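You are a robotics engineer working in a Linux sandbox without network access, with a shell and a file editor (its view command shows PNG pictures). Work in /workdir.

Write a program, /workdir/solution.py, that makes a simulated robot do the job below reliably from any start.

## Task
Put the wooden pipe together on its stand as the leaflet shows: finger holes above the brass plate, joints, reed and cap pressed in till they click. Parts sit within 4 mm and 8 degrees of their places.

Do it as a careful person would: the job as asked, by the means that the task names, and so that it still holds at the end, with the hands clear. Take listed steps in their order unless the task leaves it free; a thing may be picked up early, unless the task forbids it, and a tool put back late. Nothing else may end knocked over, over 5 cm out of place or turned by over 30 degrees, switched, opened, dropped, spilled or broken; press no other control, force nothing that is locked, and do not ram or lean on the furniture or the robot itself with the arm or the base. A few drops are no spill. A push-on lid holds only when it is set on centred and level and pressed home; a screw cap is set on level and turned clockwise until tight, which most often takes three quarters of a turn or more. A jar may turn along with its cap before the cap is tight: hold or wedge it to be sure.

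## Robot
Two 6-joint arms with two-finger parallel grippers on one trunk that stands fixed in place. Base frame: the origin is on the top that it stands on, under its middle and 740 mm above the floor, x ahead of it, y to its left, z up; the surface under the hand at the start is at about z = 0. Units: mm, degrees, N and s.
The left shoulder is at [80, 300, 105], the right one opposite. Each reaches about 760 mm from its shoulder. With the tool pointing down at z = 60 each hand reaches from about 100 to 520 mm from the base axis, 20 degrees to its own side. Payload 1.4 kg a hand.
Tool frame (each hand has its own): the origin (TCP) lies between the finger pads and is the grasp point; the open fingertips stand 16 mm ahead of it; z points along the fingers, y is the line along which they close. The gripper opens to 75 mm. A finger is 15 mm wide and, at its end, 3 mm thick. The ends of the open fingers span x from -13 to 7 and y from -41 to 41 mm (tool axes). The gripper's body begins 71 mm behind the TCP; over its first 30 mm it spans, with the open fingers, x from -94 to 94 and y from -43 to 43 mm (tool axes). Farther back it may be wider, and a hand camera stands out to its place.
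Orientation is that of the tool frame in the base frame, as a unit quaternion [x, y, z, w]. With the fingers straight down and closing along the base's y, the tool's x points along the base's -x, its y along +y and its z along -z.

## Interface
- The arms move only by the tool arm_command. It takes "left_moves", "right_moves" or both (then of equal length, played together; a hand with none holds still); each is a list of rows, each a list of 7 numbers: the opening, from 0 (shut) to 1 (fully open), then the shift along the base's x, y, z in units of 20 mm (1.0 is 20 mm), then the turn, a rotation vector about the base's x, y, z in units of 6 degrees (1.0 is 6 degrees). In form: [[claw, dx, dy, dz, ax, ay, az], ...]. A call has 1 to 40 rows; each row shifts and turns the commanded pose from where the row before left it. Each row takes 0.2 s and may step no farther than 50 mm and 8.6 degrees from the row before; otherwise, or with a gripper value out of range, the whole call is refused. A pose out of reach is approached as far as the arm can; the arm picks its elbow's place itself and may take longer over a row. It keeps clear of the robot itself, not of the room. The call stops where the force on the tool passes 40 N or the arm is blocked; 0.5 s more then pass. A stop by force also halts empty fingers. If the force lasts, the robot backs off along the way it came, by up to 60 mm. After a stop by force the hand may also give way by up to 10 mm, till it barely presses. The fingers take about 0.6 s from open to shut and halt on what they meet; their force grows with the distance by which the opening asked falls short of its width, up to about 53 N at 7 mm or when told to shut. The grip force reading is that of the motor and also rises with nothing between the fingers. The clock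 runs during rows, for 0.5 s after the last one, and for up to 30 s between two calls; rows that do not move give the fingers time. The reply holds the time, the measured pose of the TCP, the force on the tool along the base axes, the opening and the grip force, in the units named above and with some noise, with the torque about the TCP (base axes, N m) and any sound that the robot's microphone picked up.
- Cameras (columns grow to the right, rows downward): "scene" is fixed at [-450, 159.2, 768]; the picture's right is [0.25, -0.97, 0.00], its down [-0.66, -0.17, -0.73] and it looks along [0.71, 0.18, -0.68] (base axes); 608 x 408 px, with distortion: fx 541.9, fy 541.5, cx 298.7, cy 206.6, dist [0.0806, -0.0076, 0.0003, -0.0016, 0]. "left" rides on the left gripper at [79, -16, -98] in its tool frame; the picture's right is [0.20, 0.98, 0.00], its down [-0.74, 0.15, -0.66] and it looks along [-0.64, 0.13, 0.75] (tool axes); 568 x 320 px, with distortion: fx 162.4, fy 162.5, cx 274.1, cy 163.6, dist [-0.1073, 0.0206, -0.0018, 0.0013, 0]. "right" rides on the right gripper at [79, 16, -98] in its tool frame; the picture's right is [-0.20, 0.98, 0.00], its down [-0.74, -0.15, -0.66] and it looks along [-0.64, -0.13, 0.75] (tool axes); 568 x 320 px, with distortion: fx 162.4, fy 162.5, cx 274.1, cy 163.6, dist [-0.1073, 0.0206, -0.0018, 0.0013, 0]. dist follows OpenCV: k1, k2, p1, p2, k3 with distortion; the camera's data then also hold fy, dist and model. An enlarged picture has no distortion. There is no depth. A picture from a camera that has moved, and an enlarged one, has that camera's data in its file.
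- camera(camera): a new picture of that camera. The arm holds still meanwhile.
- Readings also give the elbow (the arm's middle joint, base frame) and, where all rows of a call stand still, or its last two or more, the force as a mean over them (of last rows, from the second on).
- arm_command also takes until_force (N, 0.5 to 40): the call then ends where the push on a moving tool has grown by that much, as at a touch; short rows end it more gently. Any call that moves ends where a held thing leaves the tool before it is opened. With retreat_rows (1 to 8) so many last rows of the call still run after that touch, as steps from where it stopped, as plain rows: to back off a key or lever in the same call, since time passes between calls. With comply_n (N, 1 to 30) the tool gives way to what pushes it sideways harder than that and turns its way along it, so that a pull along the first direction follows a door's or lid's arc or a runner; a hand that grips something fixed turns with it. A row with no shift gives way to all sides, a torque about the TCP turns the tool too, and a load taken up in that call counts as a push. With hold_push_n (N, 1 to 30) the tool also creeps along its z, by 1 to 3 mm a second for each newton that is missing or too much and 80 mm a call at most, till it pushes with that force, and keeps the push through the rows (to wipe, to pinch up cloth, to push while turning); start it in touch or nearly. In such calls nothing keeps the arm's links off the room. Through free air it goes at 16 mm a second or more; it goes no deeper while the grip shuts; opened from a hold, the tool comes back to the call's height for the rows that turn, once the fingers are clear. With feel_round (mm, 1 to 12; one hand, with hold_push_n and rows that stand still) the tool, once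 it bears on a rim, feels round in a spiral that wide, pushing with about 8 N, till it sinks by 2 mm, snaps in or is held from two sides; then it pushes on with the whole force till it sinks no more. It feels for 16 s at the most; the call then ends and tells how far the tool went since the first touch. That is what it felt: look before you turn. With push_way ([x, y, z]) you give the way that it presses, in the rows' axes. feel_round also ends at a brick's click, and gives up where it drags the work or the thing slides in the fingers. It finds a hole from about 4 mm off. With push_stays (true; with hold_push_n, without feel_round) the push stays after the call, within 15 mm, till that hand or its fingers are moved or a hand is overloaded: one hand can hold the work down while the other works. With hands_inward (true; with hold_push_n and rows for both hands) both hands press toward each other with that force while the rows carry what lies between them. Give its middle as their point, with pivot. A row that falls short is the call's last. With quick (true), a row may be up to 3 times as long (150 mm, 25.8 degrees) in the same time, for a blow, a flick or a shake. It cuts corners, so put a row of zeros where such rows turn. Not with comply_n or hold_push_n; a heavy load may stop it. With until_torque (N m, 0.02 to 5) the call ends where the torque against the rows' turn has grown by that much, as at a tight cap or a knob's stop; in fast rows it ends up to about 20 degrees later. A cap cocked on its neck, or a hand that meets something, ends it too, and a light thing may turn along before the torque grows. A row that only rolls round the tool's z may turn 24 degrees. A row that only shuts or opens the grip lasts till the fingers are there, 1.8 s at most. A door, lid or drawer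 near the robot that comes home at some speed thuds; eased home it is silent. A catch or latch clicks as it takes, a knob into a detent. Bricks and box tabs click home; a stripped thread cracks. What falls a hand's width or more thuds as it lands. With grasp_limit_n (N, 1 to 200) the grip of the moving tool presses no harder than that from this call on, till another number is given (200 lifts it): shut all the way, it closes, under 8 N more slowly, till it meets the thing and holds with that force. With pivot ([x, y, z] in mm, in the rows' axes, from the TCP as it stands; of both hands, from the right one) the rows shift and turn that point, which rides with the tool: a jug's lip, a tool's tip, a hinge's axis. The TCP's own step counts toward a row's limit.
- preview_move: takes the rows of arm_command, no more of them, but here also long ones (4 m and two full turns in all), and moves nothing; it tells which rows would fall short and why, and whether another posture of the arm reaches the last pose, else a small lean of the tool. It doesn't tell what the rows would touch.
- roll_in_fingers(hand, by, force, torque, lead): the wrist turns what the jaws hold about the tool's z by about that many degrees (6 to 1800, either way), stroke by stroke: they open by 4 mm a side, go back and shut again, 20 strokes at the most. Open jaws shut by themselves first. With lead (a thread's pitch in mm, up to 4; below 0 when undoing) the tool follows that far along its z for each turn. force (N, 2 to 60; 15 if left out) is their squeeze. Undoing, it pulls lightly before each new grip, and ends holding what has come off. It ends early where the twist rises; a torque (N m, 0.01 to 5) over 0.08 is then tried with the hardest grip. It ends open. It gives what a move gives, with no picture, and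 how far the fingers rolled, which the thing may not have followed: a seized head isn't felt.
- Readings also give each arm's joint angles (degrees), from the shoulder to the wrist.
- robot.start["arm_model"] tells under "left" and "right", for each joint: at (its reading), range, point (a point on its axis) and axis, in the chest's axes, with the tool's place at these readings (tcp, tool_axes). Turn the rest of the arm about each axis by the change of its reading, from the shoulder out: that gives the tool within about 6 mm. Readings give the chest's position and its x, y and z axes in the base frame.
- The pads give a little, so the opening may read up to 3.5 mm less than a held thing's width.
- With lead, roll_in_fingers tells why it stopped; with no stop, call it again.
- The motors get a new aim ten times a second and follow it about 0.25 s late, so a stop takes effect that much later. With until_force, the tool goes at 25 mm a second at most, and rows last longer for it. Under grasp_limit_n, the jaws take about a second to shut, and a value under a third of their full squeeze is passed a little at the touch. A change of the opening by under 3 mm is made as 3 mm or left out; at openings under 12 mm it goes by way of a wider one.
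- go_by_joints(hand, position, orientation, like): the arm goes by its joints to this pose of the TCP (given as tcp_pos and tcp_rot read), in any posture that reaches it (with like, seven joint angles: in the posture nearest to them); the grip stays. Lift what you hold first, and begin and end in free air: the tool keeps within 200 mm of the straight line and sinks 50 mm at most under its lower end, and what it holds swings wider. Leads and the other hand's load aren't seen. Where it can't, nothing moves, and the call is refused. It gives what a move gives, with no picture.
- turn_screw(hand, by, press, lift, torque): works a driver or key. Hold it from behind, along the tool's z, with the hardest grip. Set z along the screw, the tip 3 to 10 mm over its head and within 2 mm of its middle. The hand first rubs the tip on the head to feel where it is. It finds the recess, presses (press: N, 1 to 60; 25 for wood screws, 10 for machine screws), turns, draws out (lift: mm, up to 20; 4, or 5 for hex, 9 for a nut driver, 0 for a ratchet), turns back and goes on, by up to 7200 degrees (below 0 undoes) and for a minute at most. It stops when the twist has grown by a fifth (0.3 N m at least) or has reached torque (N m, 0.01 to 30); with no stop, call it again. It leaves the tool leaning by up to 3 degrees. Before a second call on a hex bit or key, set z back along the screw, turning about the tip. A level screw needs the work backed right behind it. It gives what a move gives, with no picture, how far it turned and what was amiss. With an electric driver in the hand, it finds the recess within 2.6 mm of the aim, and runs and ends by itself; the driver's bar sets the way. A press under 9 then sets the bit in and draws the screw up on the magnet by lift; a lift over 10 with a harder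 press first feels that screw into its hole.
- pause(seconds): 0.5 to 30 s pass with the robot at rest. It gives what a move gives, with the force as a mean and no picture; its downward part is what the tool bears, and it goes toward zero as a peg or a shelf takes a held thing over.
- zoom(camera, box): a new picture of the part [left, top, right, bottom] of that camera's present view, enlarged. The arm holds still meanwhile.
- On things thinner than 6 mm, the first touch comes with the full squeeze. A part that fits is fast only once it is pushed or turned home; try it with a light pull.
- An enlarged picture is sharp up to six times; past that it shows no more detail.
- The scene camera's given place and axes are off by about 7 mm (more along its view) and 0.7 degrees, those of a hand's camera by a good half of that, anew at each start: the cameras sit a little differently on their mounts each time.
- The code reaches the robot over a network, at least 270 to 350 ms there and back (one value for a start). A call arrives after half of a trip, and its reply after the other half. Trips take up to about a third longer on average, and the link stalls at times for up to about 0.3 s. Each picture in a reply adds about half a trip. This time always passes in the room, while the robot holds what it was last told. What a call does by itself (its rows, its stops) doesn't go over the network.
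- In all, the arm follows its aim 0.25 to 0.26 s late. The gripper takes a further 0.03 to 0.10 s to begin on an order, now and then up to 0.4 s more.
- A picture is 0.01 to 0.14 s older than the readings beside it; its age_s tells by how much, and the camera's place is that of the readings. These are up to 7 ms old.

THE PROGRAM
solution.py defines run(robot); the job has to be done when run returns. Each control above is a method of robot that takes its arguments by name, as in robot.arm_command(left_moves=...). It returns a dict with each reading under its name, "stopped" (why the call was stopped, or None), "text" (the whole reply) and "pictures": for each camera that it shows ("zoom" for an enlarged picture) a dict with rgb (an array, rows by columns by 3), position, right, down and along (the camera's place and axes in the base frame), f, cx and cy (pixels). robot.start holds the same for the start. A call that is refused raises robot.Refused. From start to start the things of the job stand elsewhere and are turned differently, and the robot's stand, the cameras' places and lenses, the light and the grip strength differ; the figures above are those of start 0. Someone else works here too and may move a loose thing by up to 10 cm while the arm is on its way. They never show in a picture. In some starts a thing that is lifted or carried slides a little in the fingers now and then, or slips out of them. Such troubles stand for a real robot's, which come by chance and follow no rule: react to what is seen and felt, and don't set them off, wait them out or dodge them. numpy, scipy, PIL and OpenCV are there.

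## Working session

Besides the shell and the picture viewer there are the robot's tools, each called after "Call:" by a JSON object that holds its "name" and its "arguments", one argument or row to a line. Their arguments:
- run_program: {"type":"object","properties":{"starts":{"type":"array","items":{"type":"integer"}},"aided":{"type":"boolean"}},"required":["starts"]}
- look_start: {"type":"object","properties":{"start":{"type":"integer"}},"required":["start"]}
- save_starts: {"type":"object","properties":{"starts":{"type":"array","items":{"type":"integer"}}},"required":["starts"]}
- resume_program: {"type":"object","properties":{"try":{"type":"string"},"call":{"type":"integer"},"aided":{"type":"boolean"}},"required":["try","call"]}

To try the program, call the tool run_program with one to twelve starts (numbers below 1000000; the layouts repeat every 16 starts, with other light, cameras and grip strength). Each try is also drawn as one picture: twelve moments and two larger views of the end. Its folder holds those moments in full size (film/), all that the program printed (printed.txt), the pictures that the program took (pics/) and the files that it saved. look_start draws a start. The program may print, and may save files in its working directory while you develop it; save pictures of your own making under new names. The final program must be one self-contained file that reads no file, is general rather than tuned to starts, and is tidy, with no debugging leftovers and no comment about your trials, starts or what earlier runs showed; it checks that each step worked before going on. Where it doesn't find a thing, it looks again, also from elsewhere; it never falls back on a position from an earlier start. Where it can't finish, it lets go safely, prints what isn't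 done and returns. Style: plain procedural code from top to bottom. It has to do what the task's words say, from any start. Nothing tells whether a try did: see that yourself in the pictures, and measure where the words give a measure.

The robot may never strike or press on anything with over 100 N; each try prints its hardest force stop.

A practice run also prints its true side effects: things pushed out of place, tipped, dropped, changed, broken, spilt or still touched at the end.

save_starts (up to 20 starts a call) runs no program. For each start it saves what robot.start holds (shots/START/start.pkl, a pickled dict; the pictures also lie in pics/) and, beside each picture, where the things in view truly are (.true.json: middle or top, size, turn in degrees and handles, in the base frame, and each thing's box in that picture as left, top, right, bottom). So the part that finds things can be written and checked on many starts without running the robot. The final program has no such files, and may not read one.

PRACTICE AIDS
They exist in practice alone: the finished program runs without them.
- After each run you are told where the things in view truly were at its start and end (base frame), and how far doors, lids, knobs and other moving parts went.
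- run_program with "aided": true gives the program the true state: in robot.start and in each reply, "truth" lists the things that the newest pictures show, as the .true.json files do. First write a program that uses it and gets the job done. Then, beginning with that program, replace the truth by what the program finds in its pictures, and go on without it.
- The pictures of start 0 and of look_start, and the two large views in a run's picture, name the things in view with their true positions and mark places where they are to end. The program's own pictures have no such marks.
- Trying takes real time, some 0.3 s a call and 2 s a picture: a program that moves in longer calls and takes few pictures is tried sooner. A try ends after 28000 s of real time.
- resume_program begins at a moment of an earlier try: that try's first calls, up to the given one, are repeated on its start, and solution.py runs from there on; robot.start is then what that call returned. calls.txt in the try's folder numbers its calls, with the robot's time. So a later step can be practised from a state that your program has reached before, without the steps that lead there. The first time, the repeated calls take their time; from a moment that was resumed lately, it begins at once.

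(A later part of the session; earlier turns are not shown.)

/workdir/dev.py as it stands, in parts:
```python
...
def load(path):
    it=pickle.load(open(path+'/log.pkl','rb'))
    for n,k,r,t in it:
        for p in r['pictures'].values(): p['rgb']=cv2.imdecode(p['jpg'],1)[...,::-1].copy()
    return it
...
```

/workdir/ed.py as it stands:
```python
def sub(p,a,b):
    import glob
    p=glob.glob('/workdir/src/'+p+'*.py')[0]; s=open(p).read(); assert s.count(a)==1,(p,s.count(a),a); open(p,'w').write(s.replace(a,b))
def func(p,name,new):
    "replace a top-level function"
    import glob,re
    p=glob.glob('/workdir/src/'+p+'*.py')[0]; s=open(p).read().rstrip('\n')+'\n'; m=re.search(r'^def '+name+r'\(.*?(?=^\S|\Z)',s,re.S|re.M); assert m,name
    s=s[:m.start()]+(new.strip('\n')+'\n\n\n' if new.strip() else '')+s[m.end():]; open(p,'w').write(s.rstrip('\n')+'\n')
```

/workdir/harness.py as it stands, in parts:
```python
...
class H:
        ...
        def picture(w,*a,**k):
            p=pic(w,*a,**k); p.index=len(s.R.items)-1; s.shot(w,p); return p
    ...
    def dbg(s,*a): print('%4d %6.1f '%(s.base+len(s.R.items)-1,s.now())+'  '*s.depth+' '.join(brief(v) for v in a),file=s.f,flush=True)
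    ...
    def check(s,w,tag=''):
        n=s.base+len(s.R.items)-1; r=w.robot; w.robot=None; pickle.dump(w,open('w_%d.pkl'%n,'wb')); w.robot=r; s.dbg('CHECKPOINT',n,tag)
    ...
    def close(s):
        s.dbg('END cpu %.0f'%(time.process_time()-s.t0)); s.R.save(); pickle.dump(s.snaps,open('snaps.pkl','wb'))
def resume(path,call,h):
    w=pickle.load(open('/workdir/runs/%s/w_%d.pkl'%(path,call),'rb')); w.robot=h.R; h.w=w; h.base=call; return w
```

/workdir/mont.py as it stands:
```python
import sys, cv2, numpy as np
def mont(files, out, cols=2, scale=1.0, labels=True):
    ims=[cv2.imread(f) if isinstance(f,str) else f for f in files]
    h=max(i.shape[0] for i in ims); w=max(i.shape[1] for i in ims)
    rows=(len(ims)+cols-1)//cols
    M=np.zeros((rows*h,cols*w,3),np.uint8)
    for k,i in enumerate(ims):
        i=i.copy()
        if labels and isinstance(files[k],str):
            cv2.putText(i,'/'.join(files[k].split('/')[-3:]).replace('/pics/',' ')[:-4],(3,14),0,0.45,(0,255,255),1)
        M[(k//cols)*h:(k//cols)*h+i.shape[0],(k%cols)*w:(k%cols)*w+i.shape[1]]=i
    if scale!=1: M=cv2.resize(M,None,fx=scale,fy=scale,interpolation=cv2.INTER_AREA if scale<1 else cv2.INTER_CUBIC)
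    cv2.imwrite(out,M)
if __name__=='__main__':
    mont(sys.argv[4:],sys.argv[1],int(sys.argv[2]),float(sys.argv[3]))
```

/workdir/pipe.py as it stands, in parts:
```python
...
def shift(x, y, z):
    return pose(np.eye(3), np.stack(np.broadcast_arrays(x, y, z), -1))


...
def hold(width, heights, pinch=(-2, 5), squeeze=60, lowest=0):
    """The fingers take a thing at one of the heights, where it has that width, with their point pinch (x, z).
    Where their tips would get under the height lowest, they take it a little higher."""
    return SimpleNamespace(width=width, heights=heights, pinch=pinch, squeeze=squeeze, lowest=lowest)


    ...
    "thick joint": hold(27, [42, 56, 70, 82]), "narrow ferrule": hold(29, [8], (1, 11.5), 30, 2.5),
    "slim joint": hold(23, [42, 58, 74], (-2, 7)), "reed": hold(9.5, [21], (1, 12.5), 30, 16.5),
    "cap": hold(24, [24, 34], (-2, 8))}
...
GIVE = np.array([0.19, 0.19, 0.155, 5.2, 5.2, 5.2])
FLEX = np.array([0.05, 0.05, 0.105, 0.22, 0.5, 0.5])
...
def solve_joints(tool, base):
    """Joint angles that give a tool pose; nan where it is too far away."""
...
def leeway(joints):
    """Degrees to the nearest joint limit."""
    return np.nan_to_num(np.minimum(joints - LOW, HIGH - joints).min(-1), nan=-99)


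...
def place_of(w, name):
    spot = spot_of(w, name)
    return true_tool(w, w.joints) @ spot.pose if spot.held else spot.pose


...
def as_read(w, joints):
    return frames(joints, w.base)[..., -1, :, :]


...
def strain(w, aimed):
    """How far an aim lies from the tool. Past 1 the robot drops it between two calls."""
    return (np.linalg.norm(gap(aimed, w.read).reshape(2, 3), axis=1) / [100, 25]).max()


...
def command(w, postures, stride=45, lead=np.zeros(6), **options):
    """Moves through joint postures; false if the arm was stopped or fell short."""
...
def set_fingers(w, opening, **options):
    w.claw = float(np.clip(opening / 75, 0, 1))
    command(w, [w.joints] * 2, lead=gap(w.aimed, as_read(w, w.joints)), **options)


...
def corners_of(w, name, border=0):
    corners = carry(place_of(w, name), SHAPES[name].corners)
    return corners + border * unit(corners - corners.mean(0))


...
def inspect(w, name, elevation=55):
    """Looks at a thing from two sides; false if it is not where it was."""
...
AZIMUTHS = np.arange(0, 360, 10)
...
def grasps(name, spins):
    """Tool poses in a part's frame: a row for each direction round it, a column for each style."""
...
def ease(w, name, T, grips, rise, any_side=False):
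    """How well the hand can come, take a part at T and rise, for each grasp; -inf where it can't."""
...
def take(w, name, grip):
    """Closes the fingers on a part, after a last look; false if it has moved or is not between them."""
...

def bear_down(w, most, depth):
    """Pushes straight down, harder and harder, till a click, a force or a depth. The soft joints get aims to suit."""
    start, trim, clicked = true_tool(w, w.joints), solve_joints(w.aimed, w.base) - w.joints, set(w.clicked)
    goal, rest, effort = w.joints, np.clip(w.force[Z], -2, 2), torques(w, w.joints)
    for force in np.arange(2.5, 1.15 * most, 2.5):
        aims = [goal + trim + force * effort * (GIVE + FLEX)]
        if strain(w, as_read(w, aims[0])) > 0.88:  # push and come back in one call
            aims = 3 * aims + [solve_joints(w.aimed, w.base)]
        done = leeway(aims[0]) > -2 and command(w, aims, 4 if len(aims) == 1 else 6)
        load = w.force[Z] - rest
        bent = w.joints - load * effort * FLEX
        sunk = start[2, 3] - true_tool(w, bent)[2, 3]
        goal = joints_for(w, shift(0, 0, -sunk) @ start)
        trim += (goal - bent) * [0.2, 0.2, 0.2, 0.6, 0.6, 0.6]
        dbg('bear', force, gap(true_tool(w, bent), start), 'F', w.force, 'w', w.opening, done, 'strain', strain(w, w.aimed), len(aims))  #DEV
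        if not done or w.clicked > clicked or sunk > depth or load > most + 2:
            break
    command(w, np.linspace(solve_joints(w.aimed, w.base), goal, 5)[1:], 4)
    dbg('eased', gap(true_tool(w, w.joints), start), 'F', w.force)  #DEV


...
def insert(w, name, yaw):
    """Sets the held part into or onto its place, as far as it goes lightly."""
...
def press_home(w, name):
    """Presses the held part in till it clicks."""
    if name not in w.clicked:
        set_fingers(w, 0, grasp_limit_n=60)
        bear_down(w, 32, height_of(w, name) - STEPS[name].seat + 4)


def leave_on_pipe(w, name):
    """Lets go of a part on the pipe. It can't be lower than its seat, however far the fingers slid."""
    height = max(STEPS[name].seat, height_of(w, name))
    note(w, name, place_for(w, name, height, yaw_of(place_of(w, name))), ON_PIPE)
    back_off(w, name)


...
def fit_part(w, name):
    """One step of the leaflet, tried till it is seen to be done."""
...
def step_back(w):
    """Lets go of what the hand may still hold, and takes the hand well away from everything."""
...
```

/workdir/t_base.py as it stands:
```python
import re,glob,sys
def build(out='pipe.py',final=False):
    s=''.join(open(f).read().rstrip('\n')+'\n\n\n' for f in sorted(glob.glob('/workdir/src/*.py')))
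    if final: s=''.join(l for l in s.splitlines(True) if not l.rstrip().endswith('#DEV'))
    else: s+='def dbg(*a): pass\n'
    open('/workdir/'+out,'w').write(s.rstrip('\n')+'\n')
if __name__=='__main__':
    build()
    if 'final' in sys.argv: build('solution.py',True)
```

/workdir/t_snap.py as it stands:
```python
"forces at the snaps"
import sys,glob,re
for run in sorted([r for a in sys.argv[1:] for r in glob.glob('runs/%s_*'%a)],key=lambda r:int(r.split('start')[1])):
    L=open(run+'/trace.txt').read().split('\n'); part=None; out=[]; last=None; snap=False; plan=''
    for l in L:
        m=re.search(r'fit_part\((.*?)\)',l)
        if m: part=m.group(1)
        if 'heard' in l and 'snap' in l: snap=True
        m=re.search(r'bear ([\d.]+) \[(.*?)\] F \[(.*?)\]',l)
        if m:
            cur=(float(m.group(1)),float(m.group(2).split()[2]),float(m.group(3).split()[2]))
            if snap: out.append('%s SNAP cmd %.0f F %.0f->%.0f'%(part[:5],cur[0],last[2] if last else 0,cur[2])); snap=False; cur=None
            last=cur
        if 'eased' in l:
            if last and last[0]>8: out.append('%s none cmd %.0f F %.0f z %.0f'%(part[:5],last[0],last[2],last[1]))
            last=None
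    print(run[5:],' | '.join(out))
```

```bash
cd /workdir && python3 t_snap.py 013 014 015 016 | cut -c1-260; python3 - <<'E'
from t_util import *
import glob
for run in sorted(glob.glob('runs/01[35]_*')):
    it=pickle.load(open(run+'/log.pkl','rb')); d={}
    for n,a,r,t in it:
        for h in('left','right'):
            if h+'_width' in r and r[h+'_grasp_force']>5:
                k=round(r[h+'_width']/4)*4; d[k]=max(d.get(k,0),r[h+'_grasp_force'])
    print(run[5:],dict(sorted(d.items())))
E
```

```text
013_start0 thick SNAP cmd 12 F 11->15 | slim  SNAP cmd 18 F 17->17 | reed SNAP cmd 12 F 11->14 | cap SNAP cmd 10 F 8->11
013_start1 thick SNAP cmd 15 F 14->14
013_start0 {8: 41.2, 24: 53.9, 28: 54.9, 32: 53.8}
013_start1 {28: 55.6, 32: 55.6}
013_start10 {8: 42.1, 24: 54.6, 28: 54.8, 32: 53.8}
013_start11 {8: 59.6, 24: 59.8, 28: 59.8, 32: 59.3}
013_start2 {8: 38.7, 24: 52.6, 28: 52.5, 32: 52.2}
013_start3 {8: 40.1, 16: 57.5, 24: 57.7, 28: 57.7, 32: 57.8}
013_start4 {8: 40.2, 24: 53.8, 28: 53.7, 32: 53.5}
013_start5 {8: 41.1, 16: 55.4, 24: 55.7, 28: 55.6, 32: 55.4}
013_start6 {8: 40.4, 24: 55.3, 28: 54.7, 32: 54.7}
013_start7 {0: 39.3, 8: 42.5, 24: 56.6, 28: 56.6, 32: 55.3}
013_start8 {}
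013_start9 {8: 37.9, 16: 50.4, 24: 51.6, 28: 50.8, 32: 50.3}
015_start1 {0: 39.6, 24: 55.4, 28: 55.5, 32: 55.1}
015_start12 {8: 42.1, 24: 56.4, 28: 56.7, 32: 56.7}
015_start13 {0: 40.5, 16: 52.4, 28: 52.7, 32: 52.4}
015_start14 {8: 38.1, 24: 56.6, 28: 56.4, 32: 56.9}
015_start15 {8: 31.0, 24: 51.8, 28: 51.4, 32: 51.5}
015_start2 {8: 39.6, 24: 52.8, 28: 52.8, 32: 52.4}
015_start8 {8: 36.6, 24: 52.2, 28: 51.7, 32: 50.8}
015_start9 {8: 32.8, 16: 50.5, 24: 51.0, 28: 50.6, 32: 50.7}Traceback (most recent call last):
  File "/workdir/t_snap.py", line 4, in <module>
    L=open(run+'/trace.txt').read().split('\n'); part=None; out=[]; last=None; snap=False; plan=''
      ~~~~^^^^^^^^^^^^^^^^^^
FileNotFoundError: [Errno 2] No such file or directory: 'runs/014_start1/trace.txt'
```

```bash
cd /workdir && ls tmp/*.png | head -40; cat show.py; cat t_reedshape.py | head -30
```

```text
tmp/a.png
tmp/b.png
tmp/c.png
tmp/c0.png
tmp/c1.png
tmp/c10.png
tmp/c13.png
tmp/c14.png
tmp/c2.png
tmp/c3.png
tmp/c4.png
tmp/c6.png
tmp/c7.png
tmp/c8.png
tmp/c9.png
tmp/m.png
"python3 show.py RUN i j k ... : overlays of the pictures with these call numbers (a-b: range)"
from t_util import *
def shots(run):
    it=load('runs/'+run); sn=pickle.load(open(f'runs/{run}/snaps.pkl','rb')); return it,sn
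def get(it,sn,i):
    w=sn[i]; return w,read_picture(w,it[i][2]['pictures']['zoom'],it[i][1]['camera']!='scene')
if __name__=='__main__':
    run=sys.argv[1]; it,sn=shots(run); opt=dict(a.split('=') for a in sys.argv[2:] if '=' in a); base=int(open(f'runs/{run}/trace.txt').readline().split()[0]) if 'rel' in opt else 0
    want=[]
    for a in sys.argv[2:]:
        if '=' not in a: lo,hi=(a.split('-')*2)[:2]; want+=[i for i in sorted(sn) if int(lo)<=i+base<=int(hi)]
    ims=[]; k=float(opt.get('k',1))
    for i in want or sorted(sn):
        w,pic=get(it,sn,i); im=draw(w,pic,[] if 'raw' in opt else None,k=max(k,1),c=(0,255,0),balls='balls' in opt); im=cv2.resize(im,None,fx=320*max(k,1)/im.shape[0],fy=320*max(k,1)/im.shape[0],interpolation=cv2.INTER_AREA); im=cv2.copyMakeBorder(im,0,0,0,max(0,int(568*max(k,1))-im.shape[1]),0)
        cv2.putText(im,str(i+base),(5,25),0,.9,(0,0,255),2); ims.append(im)
    mont(ims,'tmp/m.png',int(opt.get('c',3)),min(k,1))
from show import *
import glob,re
def collect():
    D=[]
    for run in sorted(glob.glob('runs/013_*')):
        if run.endswith('start8'): continue
        calls=sorted({int(l.split()[0]) for l in open(run+'/trace.txt') if 'recheck reed hand' in l})
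        if not calls: continue
        it,sn=shots(run[5:]); k={}
        for i,(n,a,r,t) in enumerate(it):
            for x in r.get('truth') or []: k[NAMES[x['name']]]=x
            if i in calls and i in sn:
                w,pic=get(it,sn,i); sp=spot_of(w,'reed'); T=place_of(w,'reed')
                yaw=k['reed']['yaw']-k['stand']['yaw']+yaw_of(place_of(w,'stand'))
                e=expect(w,pic,sp)[0]@turn(Z,wrap(yaw-yaw_of(T),180))
                pic.colours=None; D.append((run[9:],i,w,pic,e,sp.held))
    return D
def make(p):
    r1,r2,h2,r3,h3,a0,b0,a1,b1,h1,a2,b2,top=p
    blade=[(i*a,0,h) for a,h in((a0,h3),(a1,h1),(a2,top)) for i in(1,-1)]+[(0,i*b,h) for b,h in((b0,h3),(b1,h1),(b2,top)) for i in(1,-1)]
    SHAPES['reed'].solids=[lathe((0,0),(2.6,0),(2.6,13),(r1,13),(r2,h2),(r3,h3),(0,h3)),block(blade)]
def cov(e,ys): 
    A=axes_of(e); return A@np.diag([1.5,1.5,1.5,2,2,ys])**2@A.T
def score(D): return np.mean([quality(fit_outline(w,pic,'reed',e,cov(e,.5))) for _,_,w,pic,e,h in D])
if __name__=='__main__':
    D=collect(); print(len(D),score(D)); pickle.dump(D[::2],open('tmp/reed.pkl','wb')); D=D[::2]
    p=np.array([4.6,4.7,22.5,3.4,26,3,2.8,5.6,1.6,35,6,.4,43]); make(p); best=score(D); print(best)
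    for st in(.4,.2,.1):
        for j in range(len(p)):
            for sg in(1,-1):
```

```bash
cd /workdir && python3 t_snap.py 013 015 016 | grep -o "^[0-9]*_start[0-9]*\|reed [A-Za-z]* cmd [0-9]* F [0-9>-]*\( z [-0-9]*\)\?" | tr '\n' ' '; echo; python3 - <<'E'
from t_util import *
import glob
for run in ['runs/013_start11','runs/013_start10','runs/016_start14','runs/015_start15']:
    it=pickle.load(open(run+'/log.pkl','rb')); o=[]
    for i,(n,a,r,t) in enumerate(it):
        for h in('left','right'):
            if h+'_width' in r and 5<r[h+'_width']<11: o.append('%d%s:%.1f/%.0f'%(i,'L%d'%a['grasp_limit_n'] if 'grasp_limit_n' in a else '',r[h+'_width'],r[h+'_grasp_force']))
    print(run[5:],' '.join(o[:70]))
E
```

```text
013_start0 reed SNAP cmd 12 F 11->14 013_start1 015_start1 013_start2 reed SNAP cmd 15 F 12->15 015_start2 reed SNAP cmd 12 F 12->14 013_start3 reed SNAP cmd 18 F 16->20 013_start4 reed none cmd 18 F 18 z -14 reed none cmd 15 F 16 z -10 reed SNAP cmd 18 F 16->19 013_start5 reed SNAP cmd 12 F 12->14 013_start6 reed SNAP cmd 15 F 12->16 013_start7 reed SNAP cmd 20 F 17->20 013_start8 015_start8 reed SNAP cmd 22 F 18->24 013_start9 reed SNAP cmd 10 F 6->13 015_start9 reed SNAP cmd 10 F 10->11 013_start10 reed none cmd 20 F 20 z -14 reed SNAP cmd 20 F 20->22 013_start11 reed none cmd 15 F 16 z -12 reed SNAP cmd 18 F 15->20 015_start12 reed none cmd 20 F 21 z -14 reed SNAP cmd 20 F 20->20 015_start13 015_start14 reed none cmd 48 F 7 z 4 016_start14 reed none cmd 28 F 6 z 6 reed SNAP cmd 20 F 17->22 015_start15 reed SNAP cmd 10 F 9->9 
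013_start11 388L30:8.2/44 389:8.2/43 392:8.2/44 396:8.2/44 397:8.2/44 398:8.2/44 399:8.2/44 400:8.2/44 403:8.2/44 404:8.2/44 405:8.2/44 406:8.2/44 407:8.2/44 408:8.2/44 409:8.2/44 410:8.2/44 411:8.2/44 412:8.2/43 413:8.2/43 414:8.2/44 415:8.2/44 416:8.2/44 456L30:8.4/29 457L60:8.0/59 458:8.0/59 459:8.0/59 460:8.0/59 461:8.0/59 462:8.0/59 463:8.0/60 464:8.0/59 505L30:8.4/29 506L60:8.0/59 507:8.0/59 508:8.0/59 509:8.0/59 510:8.0/58 511:8.0/59 512:8.0/59 513:8.0/59 514:8.0/59
013_start10 438L30:8.2/40 439:8.2/40 443:8.0/40 448:8.0/40 449:8.0/40 452:8.0/40 453:8.0/40 454:8.0/40 455:8.0/39 456:8.0/40 457:8.0/40 458:8.0/39 459L60:8.0/40 460:8.0/40 461:8.0/40 462:8.0/40 463:8.0/40 464:8.0/40 465:8.0/40 466:8.0/39 467:8.0/40 468:8.0/40 493L30:8.0/40 494L60:8.0/41 495:8.0/40 496:8.0/40 497:8.2/41 498:8.2/41 499:8.2/42 500:8.2/42 501:8.2/42 502:8.2/41 503:8.2/41
016_start14 29L30:8.1/41 30:8.1/42 33:8.1/41 38:8.1/41 39:8.1/41 42:8.1/41 43:8.1/42 44:8.1/42 45:8.1/41 46:8.1/41 47:8.1/41 48:8.1/41 49:8.1/41 50:8.1/41 51:8.1/41 52:8.1/41 53:8.1/41 54:8.1/41 55:8.1/41 56L60:8.1/41 57:8.1/41 58:8.1/41 59:8.1/42 60:8.1/41 61:8.1/41 62:8.1/41 63:8.1/41 64:8.1/41 65:8.1/41 66:8.1/41 67:8.1/41 68:8.1/41 88L30:8.1/42 90:8.1/42 91:8.1/42 92:8.1/43 109L30:8.1/42 110L60:8.1/42 111:8.1/42 112:8.1/42 113:8.1/42 114:8.1/42 115:8.1/42 116:8.1/43 117:8.1/42 118:8.1/42 119:8.1/42
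015_start15 504L30:8.3/31 505:8.3/31 509:8.3/30 514:8.3/31 515:8.3/30 518:8.3/30 519:8.3/30 520:8.3/30 521:8.3/30 522:8.3/30 523:8.3/31 524:8.3/30 525:8.3/30 526:8.3/31 527:8.3/30 528:8.3/30 529:8.3/30 530L60:8.3/30 531:8.3/30 532:8.3/30 533:8.3/30 534:8.3/30 535:8.3/31
```

```bash
cd /workdir && cat > tmp/e2.py <<'E'
from ed import *
sub('b_','"reed": hold(9.5, [21], (1, 12.5), 30, 16.5)','"reed": hold(9.5, [21], (1, 12.5), 60, 16.5)')
sub('m_','''        aims = [goal + trim + force * effort * (GIVE + FLEX)]
        if strain(w, as_read(w, aims[0])) > 0.88:  # push and come back in one call
            aims = 3 * aims + [solve_joints(w.aimed, w.base)]
        done = leeway(aims[0]) > -2 and command(w, aims, 4 if len(aims) == 1 else 6)
''','''        aimed = goal + trim + force * effort * (GIVE + FLEX)
        done = leeway(aimed) > -2 and strain(w, as_read(w, aimed)) < 0.96 and command(w, [aimed], 4)
''')
sub('m_',"done, 'strain', strain(w, w.aimed), len(aims))","done, 'strain', strain(w, w.aimed))")
sub('m_','''        set_fingers(w, 0, grasp_limit_n=60)
        bear_down''','''        bear_down''')
E
PYTHONPATH=. python3 tmp/e2.py && python3 t_base.py && cat > solution.py <<'E'
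import sys; sys.path.insert(0,'/workdir')
from harness import *
TR='survey search calibrate make_room fit_part fetch locate inspect bring take line_up insert set_down leave_on_pipe measure_facing stroke face take_in_place press_home straighten turn_aside step_back let_go forget'.split(); Q='go_look travel observe'.split()
def run(robot):
    h=H(robot,TR+Q,quiet=Q,checkpoints=['fit_part','face','take_in_place','make_room','straighten'])
    try:
        w=resume('015_start14',500,h)
        face=P.face; P.face=lambda w,n: True if n=='thick joint' else face(w,n)
        print(P.fit_part(w,'reed'))
        for tilt,up in((75,0),(52.5,0),(52.5,4),(52.5,7),(75,5),(75,8.5)):
            T,grips=P.place_of(w,'reed'),P.grasps('reed',P.AZIMUTHS)[:,int(tilt/7.5)*2]
            grips=P.shift(0,0,up)@grips
            merit=P.ease(w,'reed',T,grips,0)-30*(1-np.abs(grips[:,1,1]))
            h.dbg('EXP',tilt,up,merit.max(),P.AZIMUTHS[merit.argmax()])
            if np.isfinite(merit.max()) and P.take(w,'reed',grips[merit.argmax()]):
                P.picture(w,P.corners_of(w,'reed',12)); P.bear_down(w,32,7); P.picture(w,P.corners_of(w,'reed',12)); P.leave_on_pipe(w,'reed'); P.inspect(w,'reed',20)
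        P.step_back(w); h.check(w)
    except Exception: h.dbg(traceback.format_exc()); print(traceback.format_exc()[-400:])
    h.close()
E
```

```text
(no output)
```

Call:
{"name": "resume_program", "arguments": {
  "try": "015_start14",
  "call": 500,
  "aided": true
}}

```text
start 14: the program ran to its end; ended at 1079 s after 215 calls; force stops 0; side effects: none; picture: runs/017_start14/film.png
truly, at the start (base frame, mm): pipe stand middle [277.0, -123.0, 34.0], turned 94.0 degrees; pipe bell middle [94.0, -68.0, 32.0], turned -125.0 degrees; wide ferrule middle [251.0, -316.0, 6.0], turned -153.0 degrees; narrow ferrule middle [141.0, -241.0, 6.0], turned 40.0 degrees; thick pipe joint middle [371.0, -267.0, 15.0], turned 102.0 degrees; slim pipe joint middle [266.0, -487.0, 61.0], turned -96.0 degrees; cane reed middle [295.0, -537.0, 33.0], turned -61.0 degrees; reed cap middle [194.0, -222.0, 12.0], turned 139.0 degrees; joint rack middle [266.0, -487.0, 12.0], turned -61.0 degrees; leaflet middle [476.0, -16.0, 133.0], turned -46.0 degrees
truly, at the end (base frame, mm): pipe stand middle [277.0, -123.0, 34.0], turned 94.0 degrees; pipe bell middle [278.0, -123.0, 56.0], turned -132.0 degrees; wide ferrule middle [278.0, -123.0, 82.0], turned -122.0 degrees; narrow ferrule middle [279.0, -124.0, 172.0], turned -132.0 degrees; thick pipe joint middle [278.0, -123.0, 125.0], turned 78.0 degrees; slim pipe joint middle [279.0, -124.0, 215.0], turned 77.0 degrees; cane reed middle [279.0, -125.0, 277.0], turned 66.0 degrees; reed cap middle [194.0, -222.0, 12.0], turned 139.0 degrees; joint rack middle [266.0, -486.0, 12.0], turned -61.0 degrees; leaflet middle [476.0, -16.0, 133.0], turned -46.0 degrees
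True
```

```bash
cd /workdir && grep "bear\|eased\|EXP\|gripped\|TEXT\|on pipe\|plan" runs/017_start14/trace.txt | sed 's/  */ /g' | cut -c1-130
```

```text
 511 777.7 gripped 27.00 [ 0.5 -0.1 -0.2 0.1 0.2 0.0]
 525 802.9 plan reed -3.35 pick -1.00 put -2.35 spin 340 az 340 tilt 52.50 roll 0 h 21 feasible 76 36
 535 818.0 gripped 8.10 [-0.1 -0.3 1.0 0.0 -0.1 -0.2]
 564 854.4 bear 2.50 [-0.8 0.0 0.8 -0.0 0.2 0.0] F [0.0 0.7 5.2] w 8.10 True strain 0.11
 565 855.8 bear 5.00 [-0.9 -0.7 0.1 -0.2 0.1 -0.1] F [-0.9 0.0 5.9] w 8.10 True strain 0.20
 566 857.3 bear 7.50 [-0.5 -0.6 -2.0 -0.2 0.4 0.1] F [-0.3 1.0 7.0] w 8.10 True strain 0.29
 567 858.8 bear 10.00 [-1.8 0.4 -2.0 -0.0 -0.0 0.1] F [ 0.9 -0.6 12.3] w 8.10 True strain 0.38
 568 860.2 bear 12.50 [-1.0 -0.5 -1.3 0.2 -0.1 0.2] F [-0.8 -0.3 15.9] w 8.10 True strain 0.48
 569 861.7 bear 15.00 [-1.4 -1.0 -3.3 -0.1 0.2 0.2] F [ 0.7 -0.2 16.7] w 8.10 True strain 0.57
 570 863.1 TEXT heard: snap
 570 863.1 bear 17.50 [-0.7 -0.5 -3.3 0.2 -0.1 -0.1] F [-1.4 -0.1 21.5] w 8.10 True strain 0.66
 571 867.9 eased [-0.6 0.7 -1.7 0.5 -1.1 0.2] F [-0.1 -0.5 1.3]
 579 878.9 on pipe reed [ 2.4 1.6 -0.7] tilt 0.17
 579 878.9 EXP 75 0 -0.77 0
 590 894.1 gripped 8.10 [ 0.2 -0.4 -0.2 0.2 0.2 -0.1]
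 592 896.0 bear 2.50 [-1.2 1.1 1.3 -0.0 0.0 0.2] F [ 0.1 -1.3 4.2] w 8.10 True strain 0.09
 593 897.2 bear 5.00 [-0.6 -0.3 1.2 -0.1 0.1 0.2] F [0.5 0.7 5.2] w 8.10 True strain 0.18
 594 898.7 bear 7.50 [-0.6 -0.9 1.2 -0.3 0.2 -0.1] F [1.5 0.6 8.9] w 8.10 True strain 0.26
 595 899.9 bear 10.00 [-1.5 -0.1 -0.1 -0.3 0.6 -0.3] F [ 0.3 -0.3 10.1] w 8.10 True strain 0.33
 596 901.5 bear 12.50 [-0.1 -0.2 -0.8 0.0 0.6 0.0] F [-1.4 1.1 12.3] w 8.10 True strain 0.41
 597 902.9 bear 15.00 [-0.8 0.0 0.2 0.4 -0.1 0.1] F [ 0.0 0.2 16.2] w 8.10 True strain 0.51
 598 904.5 bear 17.50 [-1.2 0.4 -1.6 -0.1 0.7 0.3] F [ 0.7 0.4 18.0] w 8.10 True strain 0.58
 599 905.9 bear 20.00 [-0.4 0.4 -0.9 0.1 0.3 0.3] F [-0.9 -0.3 22.1] w 8.10 True strain 0.67
 600 907.4 bear 22.50 [-0.1 -0.6 -0.9 0.1 0.7 0.4] F [-1.4 2.1 22.6] w 8.10 True strain 0.76
 601 908.8 bear 25.00 [-0.5 0.5 -1.3 0.2 0.6 0.5] F [-1.6 0.1 25.4] w 8.10 True strain 0.85
 602 910.2 bear 27.50 [-0.6 -0.8 -3.8 -0.1 1.1 -0.3] F [-1.7 1.1 26.3] w 8.10 True strain 0.91
 602 910.2 bear 30.00 [-0.6 -0.8 -3.8 -0.1 1.1 -0.3] F [-1.7 1.1 26.3] w 8.10 False strain 0.91
 603 916.1 eased [-2.0 -1.5 -3.3 0.2 0.2 0.1] F [0.8 1.2 1.4]
 612 929.5 EXP 52.50 0 -1.14 0
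 622 943.5 gripped 8.10 [-0.2 0.4 -0.4 -0.1 0.2 -0.1]
 624 945.5 bear 2.50 [-0.6 -0.0 0.6 0.4 -0.2 0.1] F [0.0 0.4 4.3] w 8.10 True strain 0.08
 625 946.9 bear 5.00 [-0.5 0.8 1.3 0.5 -0.5 0.5] F [-0.4 -1.3 9.1] w 8.10 True strain 0.18
 626 948.3 bear 7.50 [-1.1 -0.1 1.1 0.0 -0.0 -0.0] F [0.5 0.2 9.7] w 8.10 True strain 0.26
 627 949.8 bear 10.00 [-1.5 -0.6 0.3 0.0 0.1 0.2] F [ 1.1 1.1 12.4] w 8.10 True strain 0.34
 628 951.2 bear 12.50 [-0.8 -0.4 -1.2 -0.1 0.5 0.1] F [ 0.7 0.0 14.3] w 8.10 True strain 0.41
 629 952.6 bear 15.00 [-0.6 -0.7 -1.6 -0.0 0.3 -0.2] F [ 0.0 -0.4 16.2] w 8.10 True strain 0.49
 630 954.0 bear 17.50 [-1.5 -0.1 -2.3 -0.2 0.7 0.1] F [ 0.9 0.5 18.9] w 8.10 True strain 0.55
 631 955.3 bear 20.00 [-0.3 -1.0 -1.8 -0.2 0.4 -0.1] F [-1.0 1.6 22.7] w 8.10 True strain 0.62
 632 956.6 bear 22.50 [-0.3 -0.1 -1.7 0.1 0.3 0.1] F [-0.1 0.3 24.7] w 8.10 True strain 0.70
 633 958.0 bear 25.00 [-1.2 0.5 -4.3 -0.1 0.8 0.2] F [-0.9 0.2 24.2] w 8.10 True strain 0.78
 634 959.4 bear 27.50 [-0.8 2.1 -2.4 0.6 -0.2 0.1] F [ 1.8 -0.8 33.7] w 8.10 True strain 0.87
 634 959.4 bear 30.00 [-0.8 2.1 -2.4 0.6 -0.2 0.1] F [ 1.8 -0.8 33.7] w 8.10 False strain 0.87
 635 965.0 eased [-0.9 0.5 -3.4 0.0 0.3 0.2] F [-1.0 -0.7 0.7]
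 644 977.8 EXP 52.50 4 -1.13 0
 656 992.9 gripped 7.80 [ 1.1 0.7 0.6 -0.1 0.2 -0.0]
 658 994.7 bear 2.50 [-1.7 0.2 0.3 0.5 -0.2 0.3] F [-0.3 0.8 2.7] w 7.80 True strain 0.10
 659 996.1 bear 5.00 [-1.0 -0.7 0.6 0.2 -0.1 -0.0] F [1.6 0.7 5.7] w 7.80 True strain 0.18
 660 997.5 bear 7.50 [-0.9 -0.9 1.2 0.1 0.1 0.2] F [-0.1 1.9 8.4] w 7.80 True strain 0.26
 661 998.8 bear 10.00 [-2.2 -0.4 0.9 0.2 0.3 0.1] F [ 0.4 -0.8 11.0] w 7.80 True strain 0.34
 662 1000.2 bear 12.50 [-1.9 -1.1 -0.4 -0.3 0.4 -0.1] F [ 1.4 1.2 13.2] w 7.80 True strain 0.40
 663 1001.4 bear 15.00 [-0.5 -0.3 -1.6 0.1 0.2 -0.1] F [-1.3 0.3 17.0] w 7.80 True strain 0.48
 664 1002.8 bear 17.50 [-1.3 0.8 -1.4 0.2 0.1 0.1] F [ 0.3 -0.1 21.8] w 7.80 True strain 0.56
 665 1004.3 bear 20.00 [-1.6 1.5 -0.7 0.2 0.1 0.2] F [-0.1 -0.2 25.4] w 7.80 True strain 0.64
 666 1005.7 bear 22.50 [-1.6 -0.3 -0.8 0.1 0.2 0.1] F [ 2.0 2.2 25.7] w 7.80 True strain 0.73
 667 1007.0 bear 25.00 [-0.1 -0.2 -0.7 -0.0 0.2 0.0] F [-2.5 1.8 28.6] w 7.80 True strain 0.80
 668 1008.3 bear 27.50 [-0.5 0.1 0.5 0.6 0.3 0.4] F [-0.7 -0.8 33.4] w 7.80 True strain 0.89
 669 1014.1 eased [-2.5 -2.2 0.5 -0.2 0.4 -0.2] F [0.5 2.0 0.9]
 678 1026.7 EXP 52.50 7 -1.14 0
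 687 1038.8 gripped 3.30 [ 0.9 1.6 1.6 0.4 -0.4 0.3]
 689 1042.7 EXP 75 5 -0.97 0
 698 1052.6 gripped 3.70 [ 0.8 0.9 3.7 0.4 -1.0 0.5]
 700 1056.6 EXP 75 8.50 -2.30 350
 711 1068.6 gripped 3.70 [ 0.2 0.7 0.5 0.1 -0.2 0.2]
```

```bash
cd /workdir && python3 t_base.py && cp tmp/sol_full.py solution.py && rm -rf tmp/src_018 && cp -r src tmp/src_018 && du -sh runs && df -h . | tail -1
```

```text
3.2G	runs
/dev/vda        252G  5.2G   76G   7% /
```

Call:
{"name": "run_program", "arguments": {
  "starts": [28,29,30,31,17,18,16,19,20,21,22,23],
  "aided": true
}}

```text
start 28: the program ran to its end; ended at 1070 s after 683 calls; force stops 0; side effects: none; picture: runs/018_start28/film.png
truly, at the start (base frame, mm): pipe stand middle [302.0, 512.0, 34.0], turned 35.0 degrees; pipe bell middle [543.0, 454.0, 32.0], turned -10.0 degrees; wide ferrule middle [211.0, 362.0, 6.0], turned -91.0 degrees; narrow ferrule middle [218.0, 439.0, 6.0], turned -131.0 degrees; thick pipe joint middle [331.0, 294.0, 15.0], turned 117.0 degrees; slim pipe joint middle [202.0, 89.0, 61.0], turned -140.0 degrees; cane reed middle [186.0, 33.0, 33.0], turned -105.0 degrees; reed cap middle [64.0, 138.0, 12.0], turned -115.0 degrees; joint rack middle [202.0, 89.0, 12.0], turned -105.0 degrees
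truly, at the end (base frame, mm): pipe stand middle [302.0, 512.0, 34.0], turned 35.0 degrees; pipe bell middle [301.0, 512.0, 56.0], turned 61.0 degrees; wide ferrule middle [301.0, 513.0, 82.0], turned -49.0 degrees; narrow ferrule middle [301.0, 513.0, 172.0], turned -176.0 degrees; thick pipe joint middle [301.0, 512.0, 125.0], turned 34.0 degrees; slim pipe joint middle [301.0, 512.0, 215.0], turned 36.0 degrees; cane reed middle [300.0, 512.0, 277.0], turned 30.0 degrees; reed cap middle [300.0, 512.0, 283.0], turned -124.0 degrees; joint rack middle [202.0, 89.0, 12.0], turned -105.0 degrees; leaflet middle [587.0, 119.0, 133.0], turned -143.0 degrees
The narrow ferrule slipped out of the fingers.
The pipe is together.

start 29: the program ran to its end; ended at 1124 s after 776 calls; force stops 0; side effects: none; picture: runs/018_start29/film.png
truly, at the start (base frame, mm): pipe stand middle [239.0, -344.0, 34.0], turned -33.0 degrees; pipe bell middle [148.0, -59.0, 32.0], turned 134.0 degrees; wide ferrule middle [172.0, -143.0, 6.0], turned 162.0 degrees; narrow ferrule middle [132.0, -419.0, 6.0], turned 96.0 degrees; thick pipe joint middle [395.0, -313.0, 15.0], turned -12.0 degrees; slim pipe joint middle [531.0, -512.0, 61.0], turned -90.0 degrees; cane reed middle [564.0, -560.0, 33.0], turned -55.0 degrees; reed cap middle [386.0, -612.0, 12.0], turned 38.0 degrees; leaflet middle [470.0, -91.0, 133.0], turned -54.0 degrees; joint rack middle [531.0, -512.0, 12.0], turned -55.0 degrees
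truly, at the end (base frame, mm): pipe stand middle [277.0, -362.0, 34.0], turned -35.0 degrees; pipe bell middle [277.0, -361.0, 56.0], turned 29.0 degrees; wide ferrule middle [277.0, -362.0, 82.0], turned 42.0 degrees; narrow ferrule middle [277.0, -362.0, 172.0], turned 93.0 degrees; thick pipe joint middle [277.0, -361.0, 125.0], turned -33.0 degrees; slim pipe joint middle [277.0, -362.0, 215.0], turned -34.0 degrees; reed cap middle [277.0, -363.0, 283.0], turned 144.0 degrees; leaflet middle [470.0, -91.0, 133.0], turned -54.0 degrees; joint rack middle [532.0, -512.0, 12.0], turned -55.0 degrees
The pipe is together.

start 30: the program ran to its end; ended at 1269 s after 803 calls; force stops 0; side effects: none; picture: runs/018_start30/film.png
truly, at the start (base frame, mm): pipe stand middle [277.0, -123.0, 34.0], turned 94.0 degrees; pipe bell middle [94.0, -68.0, 32.0], turned -125.0 degrees; wide ferrule middle [251.0, -316.0, 6.0], turned -153.0 degrees; narrow ferrule middle [141.0, -241.0, 6.0], turned 40.0 degrees; thick pipe joint middle [371.0, -267.0, 15.0], turned 102.0 degrees; slim pipe joint middle [266.0, -487.0, 61.0], turned -96.0 degrees; cane reed middle [295.0, -537.0, 33.0], turned -61.0 degrees; reed cap middle [194.0, -222.0, 12.0], turned 139.0 degrees; joint rack middle [266.0, -487.0, 12.0], turned -61.0 degrees; leaflet middle [476.0, -16.0, 133.0], turned -46.0 degrees
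truly, at the end (base frame, mm): pipe stand middle [277.0, -123.0, 34.0], turned 94.0 degrees; pipe bell middle [277.0, -122.0, 56.0], turned 135.0 degrees; wide ferrule middle [277.0, -122.0, 82.0], turned -163.0 degrees; narrow ferrule middle [276.0, -123.0, 172.0], turned 64.0 degrees; thick pipe joint middle [276.0, -122.0, 125.0], turned 95.0 degrees; slim pipe joint middle [276.0, -123.0, 215.0], turned 94.0 degrees; reed cap middle [276.0, -124.0, 283.0], turned -160.0 degrees; leaflet middle [476.0, -16.0, 133.0], turned -46.0 degrees
The pipe is together.

start 31: the program ran to its end; ended at 1031 s after 729 calls; force stops 0; side effects: none; picture: runs/018_start31/film.png
truly, at the start (base frame, mm): pipe stand middle [380.0, -294.0, 34.0], turned 4.0 degrees; pipe bell middle [273.0, -69.0, 32.0], turned -86.0 degrees; wide ferrule middle [191.0, -181.0, 6.0], turned -36.0 degrees; narrow ferrule middle [163.0, -245.0, 6.0], turned -36.0 degrees; thick pipe joint middle [402.0, -611.0, 15.0], turned 13.0 degrees; slim pipe joint middle [497.0, -447.0, 61.0], turned -99.0 degrees; cane reed middle [522.0, -500.0, 33.0], turned -64.0 degrees; reed cap middle [289.0, -491.0, 12.0], turned 64.0 degrees; joint rack middle [497.0, -447.0, 12.0], turned -64.0 degrees
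truly, at the end (base frame, mm): pipe stand middle [380.0, -294.0, 34.0], turned 4.0 degrees; pipe bell middle [380.0, -294.0, 56.0], turned 130.0 degrees; wide ferrule middle [380.0, -295.0, 82.0], turned -158.0 degrees; narrow ferrule middle [380.0, -294.0, 172.0], turned 156.0 degrees; thick pipe joint middle [380.0, -294.0, 125.0], turned 4.0 degrees; slim pipe joint middle [380.0, -294.0, 215.0], turned 3.0 degrees; reed cap middle [380.0, -294.0, 283.0], turned -176.0 degrees; joint rack middle [496.0, -448.0, 12.0], turned -65.0 degrees
The pipe is together.

start 17: the program ran to its end; ended at 1143 s after 776 calls; force stops 0; side effects: none; picture: runs/018_start17/film.png
truly, at the start (base frame, mm): pipe stand middle [402.0, 575.0, 34.0], turned 90.0 degrees; pipe bell middle [368.0, 230.0, 32.0], turned -168.0 degrees; wide ferrule middle [572.0, 417.0, 6.0], turned 179.0 degrees; narrow ferrule middle [145.0, 347.0, 6.0], turned -37.0 degrees; thick pipe joint middle [236.0, 436.0, 15.0], turned 35.0 degrees; slim pipe joint middle [138.0, 113.0, 61.0], turned -147.0 degrees; reed cap middle [237.0, 293.0, 12.0], turned -134.0 degrees; leaflet middle [524.0, 63.0, 133.0], turned -138.0 degrees; joint rack middle [138.0, 113.0, 12.0], turned -112.0 degrees
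truly, at the end (base frame, mm): pipe stand middle [402.0, 575.0, 34.0], turned 90.0 degrees; pipe bell middle [402.0, 574.0, 56.0], turned 87.0 degrees; wide ferrule middle [403.0, 575.0, 82.0], turned 56.0 degrees; narrow ferrule middle [402.0, 574.0, 172.0], turned -167.0 degrees; thick pipe joint middle [402.0, 574.0, 125.0], turned 89.0 degrees; slim pipe joint middle [402.0, 574.0, 215.0], turned 90.0 degrees; reed cap middle [402.0, 575.0, 283.0], turned -150.0 degrees; leaflet middle [524.0, 63.0, 133.0], turned -138.0 degrees; joint rack middle [138.0, 114.0, 12.0], turned -112.0 degrees
The pipe is together.

start 18: the program ran to its end; ended at 1472 s after 856 calls; force stops 0; side effects: none; picture: runs/018_start18/film.png
truly, at the start (base frame, mm): pipe stand middle [388.0, 554.0, 34.0], turned 116.0 degrees; pipe bell middle [550.0, 459.0, 32.0], turned -20.0 degrees; wide ferrule middle [571.0, 596.0, 6.0], turned -138.0 degrees; narrow ferrule middle [312.0, 202.0, 6.0], turned -99.0 degrees; thick pipe joint middle [290.0, 420.0, 15.0], turned -110.0 degrees; slim pipe joint middle [135.0, 110.0, 61.0], turned -179.0 degrees; cane reed middle [88.0, 76.0, 33.0], turned -144.0 degrees; reed cap middle [223.0, 392.0, 12.0], turned -126.0 degrees; leaflet middle [453.0, 61.0, 133.0], turned -124.0 degrees; joint rack middle [135.0, 110.0, 12.0], turned -144.0 degrees
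truly, at the end (base frame, mm): pipe stand middle [388.0, 554.0, 34.0], turned 116.0 degrees; pipe bell middle [387.0, 553.0, 56.0], turned -18.0 degrees; wide ferrule middle [387.0, 553.0, 82.0], turned -152.0 degrees; narrow ferrule middle [388.0, 552.0, 172.0], turned -44.0 degrees; thick pipe joint middle [388.0, 553.0, 125.0], turned 115.0 degrees; slim pipe joint middle [388.0, 552.0, 215.0], turned 115.0 degrees; cane reed middle [388.0, 552.0, 277.0], turned 118.0 degrees; reed cap middle [942.0, 413.0, 12.0], turned -10.0 degrees; leaflet middle [453.0, 61.0, 133.0], turned -124.0 degrees; joint rack middle [135.0, 109.0, 12.0], turned -144.0 degrees
The cap slipped out of the fingers.
The cap slipped out of the fingers.
Not done: cap.

start 16: the program ran to its end; ended at 1019 s after 667 calls; force stops 0; side effects: none; picture: runs/018_start16/film.png
truly, at the start (base frame, mm): pipe stand middle [430.0, 289.0, 34.0], turned 40.0 degrees; pipe bell middle [302.0, 468.0, 32.0], turned -152.0 degrees; wide ferrule middle [255.0, 394.0, 6.0], turned -4.0 degrees; narrow ferrule middle [210.0, 272.0, 6.0], turned 60.0 degrees; thick pipe joint middle [327.0, 345.0, 15.0], turned -47.0 degrees; slim pipe joint middle [88.0, 158.0, 61.0], turned 173.0 degrees; cane reed middle [37.0, 131.0, 33.0], turned -152.0 degrees; reed cap middle [310.0, 110.0, 12.0], turned -37.0 degrees; leaflet middle [549.0, 69.0, 133.0], turned -137.0 degrees; joint rack middle [88.0, 158.0, 12.0], turned -152.0 degrees
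truly, at the end (base frame, mm): pipe stand middle [430.0, 289.0, 34.0], turned 40.0 degrees; pipe bell middle [430.0, 289.0, 56.0], turned 157.0 degrees; wide ferrule middle [430.0, 290.0, 82.0], turned -45.0 degrees; thick pipe joint middle [430.0, 289.0, 125.0], turned 40.0 degrees; slim pipe joint middle [430.0, 290.0, 215.0], turned 39.0 degrees; reed cap middle [430.0, 290.0, 283.0], turned -160.0 degrees; leaflet middle [549.0, 69.0, 133.0], turned -137.0 degrees; joint rack middle [88.0, 158.0, 12.0], turned -152.0 degrees
The pipe is together.

start 19: the program ran to its end; ended at 1128 s after 753 calls; force stops 0; side effects: none; picture: runs/018_start19/film.png
truly, at the start (base frame, mm): pipe stand middle [228.0, -342.0, 34.0], turned 116.0 degrees; pipe bell middle [317.0, -223.0, 32.0], turned 18.0 degrees; wide ferrule middle [65.0, -137.0, 6.0], turned -154.0 degrees; narrow ferrule middle [71.0, 48.0, 6.0], turned -19.0 degrees; thick pipe joint middle [372.0, -577.0, 15.0], turned -137.0 degrees; slim pipe joint middle [448.0, -406.0, 61.0], turned -43.0 degrees; cane reed middle [506.0, -414.0, 33.0], turned -8.0 degrees; reed cap middle [204.0, -181.0, 12.0], turned 30.0 degrees; leaflet middle [415.0, -14.0, 133.0], turned -34.0 degrees; joint rack middle [448.0, -406.0, 12.0], turned -8.0 degrees
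truly, at the end (base frame, mm): pipe stand middle [252.0, -381.0, 34.0], turned 115.0 degrees; pipe bell middle [251.0, -381.0, 56.0], turned -53.0 degrees; wide ferrule middle [251.0, -381.0, 82.0], turned 95.0 degrees; narrow ferrule middle [251.0, -381.0, 172.0], turned 100.0 degrees; thick pipe joint middle [251.0, -381.0, 125.0], turned 115.0 degrees; slim pipe joint middle [251.0, -381.0, 215.0], turned 114.0 degrees; reed cap middle [251.0, -382.0, 283.0], turned 144.0 degrees; leaflet middle [415.0, -14.0, 133.0], turned -34.0 degrees; joint rack middle [451.0, -408.0, 12.0], turned -9.0 degrees
rm(chain, balls[:, :-hand]).min(1) + 8,
                     ~~~~~~~~~~~~~^^^^^^^^^^^^^^^^^^^^^^^^^
  File "/workdir/pipe.py", line 863, in room_from_arm
    return np.minimum(room(PEDESTAL, shift(*chain[0, 0, :3, 3]), balls), np.linalg.norm(at, axis=-1) - 42 - balls[..., 3])
                                            ~~~~~^^^^^^^^^^^^^
IndexError: index 0 is out of bounds for axis 0 with size 0

start 20: the program ran to its end; ended at 1048 s after 682 calls; force stops 0; side effects: none; picture: runs/018_start20/film.png
truly, at the start (base frame, mm): pipe stand middle [260.0, 452.0, 34.0], turned -48.0 degrees; pipe bell middle [394.0, 618.0, 32.0], turned -116.0 degrees; wide ferrule middle [495.0, 403.0, 6.0], turned 13.0 degrees; narrow ferrule middle [391.0, 466.0, 6.0], turned 112.0 degrees; thick pipe joint middle [302.0, 248.0, 15.0], turned 131.0 degrees; slim pipe joint middle [156.0, 201.0, 61.0], turned -134.0 degrees; cane reed middle [147.0, 144.0, 33.0], turned -99.0 degrees; reed cap middle [423.0, 351.0, 12.0], turned 85.0 degrees; joint rack middle [156.0, 201.0, 12.0], turned -99.0 degrees; leaflet middle [540.0, 73.0, 133.0],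 turned -125.0 degrees
truly, at the end (base frame, mm): pipe stand middle [260.0, 452.0, 34.0], turned -48.0 degrees; pipe bell middle [260.0, 452.0, 56.0], turned -121.0 degrees; wide ferrule middle [260.0, 452.0, 82.0], turned -33.0 degrees; narrow ferrule middle [260.0, 452.0, 172.0], turned 80.0 degrees; thick pipe joint middle [260.0, 452.0, 125.0], turned -48.0 degrees; slim pipe joint middle [260.0, 452.0, 215.0], turned -47.0 degrees; cane reed middle [260.0, 452.0, 277.0], turned -45.0 degrees; reed cap middle [260.0, 452.0, 283.0], turned -128.0 degrees; leaflet middle [540.0, 73.0, 133.0], turned -125.0 degrees; joint rack middle [156.0, 200.0, 12.0], turned -99.0 degrees
The bell slipped out of the fingers.
The pipe is together.

start 21: the program ran to its end; ended at 1194 s after 763 calls; force stops 0; side effects: none; picture: runs/018_start21/film.png
truly, at the start (base frame, mm): pipe stand middle [222.0, -395.0, 34.0], turned 1.0 degrees; pipe bell middle [367.0, -245.0, 32.0], turned -37.0 degrees; wide ferrule middle [16.0, -134.0, 6.0], turned 84.0 degrees; narrow ferrule middle [260.0, -251.0, 6.0], turned 77.0 degrees; thick pipe joint middle [463.0, -549.0, 15.0], turned 77.0 degrees; slim pipe joint middle [526.0, -494.0, 61.0], turned -77.0 degrees; cane reed middle [569.0, -533.0, 33.0], turned -42.0 degrees; reed cap middle [415.0, -319.0, 12.0], turned 160.0 degrees; joint rack middle [526.0, -494.0, 12.0], turned -42.0 degrees; leaflet middle [499.0, -82.0, 133.0], turned -61.0 degrees
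truly, at the end (base frame, mm): pipe stand middle [261.0, -417.0, 34.0], turned 2.0 degrees; pipe bell middle [260.0, -417.0, 56.0], turned -76.0 degrees; wide ferrule middle [259.0, -416.0, 82.0], turned -23.0 degrees; narrow ferrule middle [260.0, -416.0, 172.0], turned -19.0 degrees; thick pipe joint middle [260.0, -416.0, 125.0], turned 2.0 degrees; slim pipe joint middle [261.0, -416.0, 215.0], turned 2.0 degrees; cane reed middle [261.0, -415.0, 277.0], turned 3.0 degrees; reed cap middle [262.0, -415.0, 283.0], turned -166.0 degrees; leaflet middle [499.0, -82.0, 133.0], turned -61.0 degrees; joint rack middle [526.0, -494.0, 12.0], turned -42.0 degrees
The cap slipped out of the fingers.
The pipe is together.

start 22: the program ran to its end; ended at 1228 s after 792 calls; force stops 0; side effects: none; picture: runs/018_start22/film.png
truly, at the start (base frame, mm): pipe stand middle [494.0, -307.0, 34.0], turned 127.0 degrees; pipe bell middle [354.0, -213.0, 32.0], turned 79.0 degrees; wide ferrule middle [138.0, -196.0, 6.0], turned -155.0 degrees; narrow ferrule middle [140.0, -397.0, 6.0], turned -71.0 degrees; thick pipe joint middle [290.0, -64.0, 15.0], turned 61.0 degrees; slim pipe joint middle [375.0, -498.0, 61.0], turned -73.0 degrees; cane reed middle [420.0, -534.0, 33.0], turned -38.0 degrees; reed cap middle [254.0, -294.0, 12.0], turned 126.0 degrees; joint rack middle [375.0, -498.0, 12.0], turned -38.0 degrees; leaflet middle [542.0, -70.0, 133.0], turned -47.0 degrees
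truly, at the end (base frame, mm): pipe stand middle [494.0, -307.0, 34.0], turned 127.0 degrees; pipe bell middle [494.0, -307.0, 56.0], turned 41.0 degrees; wide ferrule middle [494.0, -307.0, 82.0], turned 157.0 degrees; narrow ferrule middle [494.0, -307.0, 172.0], turned 165.0 degrees; thick pipe joint middle [494.0, -307.0, 125.0], turned 130.0 degrees; slim pipe joint middle [494.0, -306.0, 215.0], turned 130.0 degrees; reed cap middle [493.0, -306.0, 283.0], turned -162.0 degrees; leaflet middle [542.0, -70.0, 133.0], turned -47.0 degrees; joint rack middle [375.0, -498.0, 12.0], turned -38.0 degrees
The bell slipped out of the fingers.
The pipe is together.

start 23: the program ran to its end; ended at 1125 s after 774 calls; force stops 0; side effects: none; picture: runs/018_start23/film.png
truly, at the start (base frame, mm): pipe stand middle [344.0, -194.0, 34.0], turned 119.0 degrees; pipe bell middle [287.0, -377.0, 32.0], turned -31.0 degrees; wide ferrule middle [134.0, -80.0, 6.0], turned -75.0 degrees; narrow ferrule middle [341.0, -525.0, 6.0], turned -126.0 degrees; thick pipe joint middle [189.0, -473.0, 15.0], turned 93.0 degrees; slim pipe joint middle [490.0, -494.0, 61.0], turned -93.0 degrees; cane reed middle [521.0, -543.0, 33.0], turned -58.0 degrees; reed cap middle [218.0, -261.0, 12.0], turned -92.0 degrees; joint rack middle [490.0, -494.0, 12.0], turned -58.0 degrees; leaflet middle [515.0, -68.0, 133.0], turned -46.0 degrees
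truly, at the end (base frame, mm): pipe stand middle [344.0, -194.0, 34.0], turned 119.0 degrees; pipe bell middle [344.0, -194.0, 56.0], turned -8.0 degrees; wide ferrule middle [345.0, -193.0, 82.0], turned -128.0 degrees; narrow ferrule middle [344.0, -194.0, 172.0], turned -58.0 degrees; thick pipe joint middle [344.0, -194.0, 125.0], turned 122.0 degrees; slim pipe joint middle [344.0, -194.0, 215.0], turned 122.0 degrees; reed cap middle [344.0, -195.0, 283.0], turned 148.0 degrees; joint rack middle [494.0, -488.0, 12.0], turned -58.0 degrees; leaflet middle [515.0, -68.0, 133.0], turned -46.0 degrees
The pipe is together.
```

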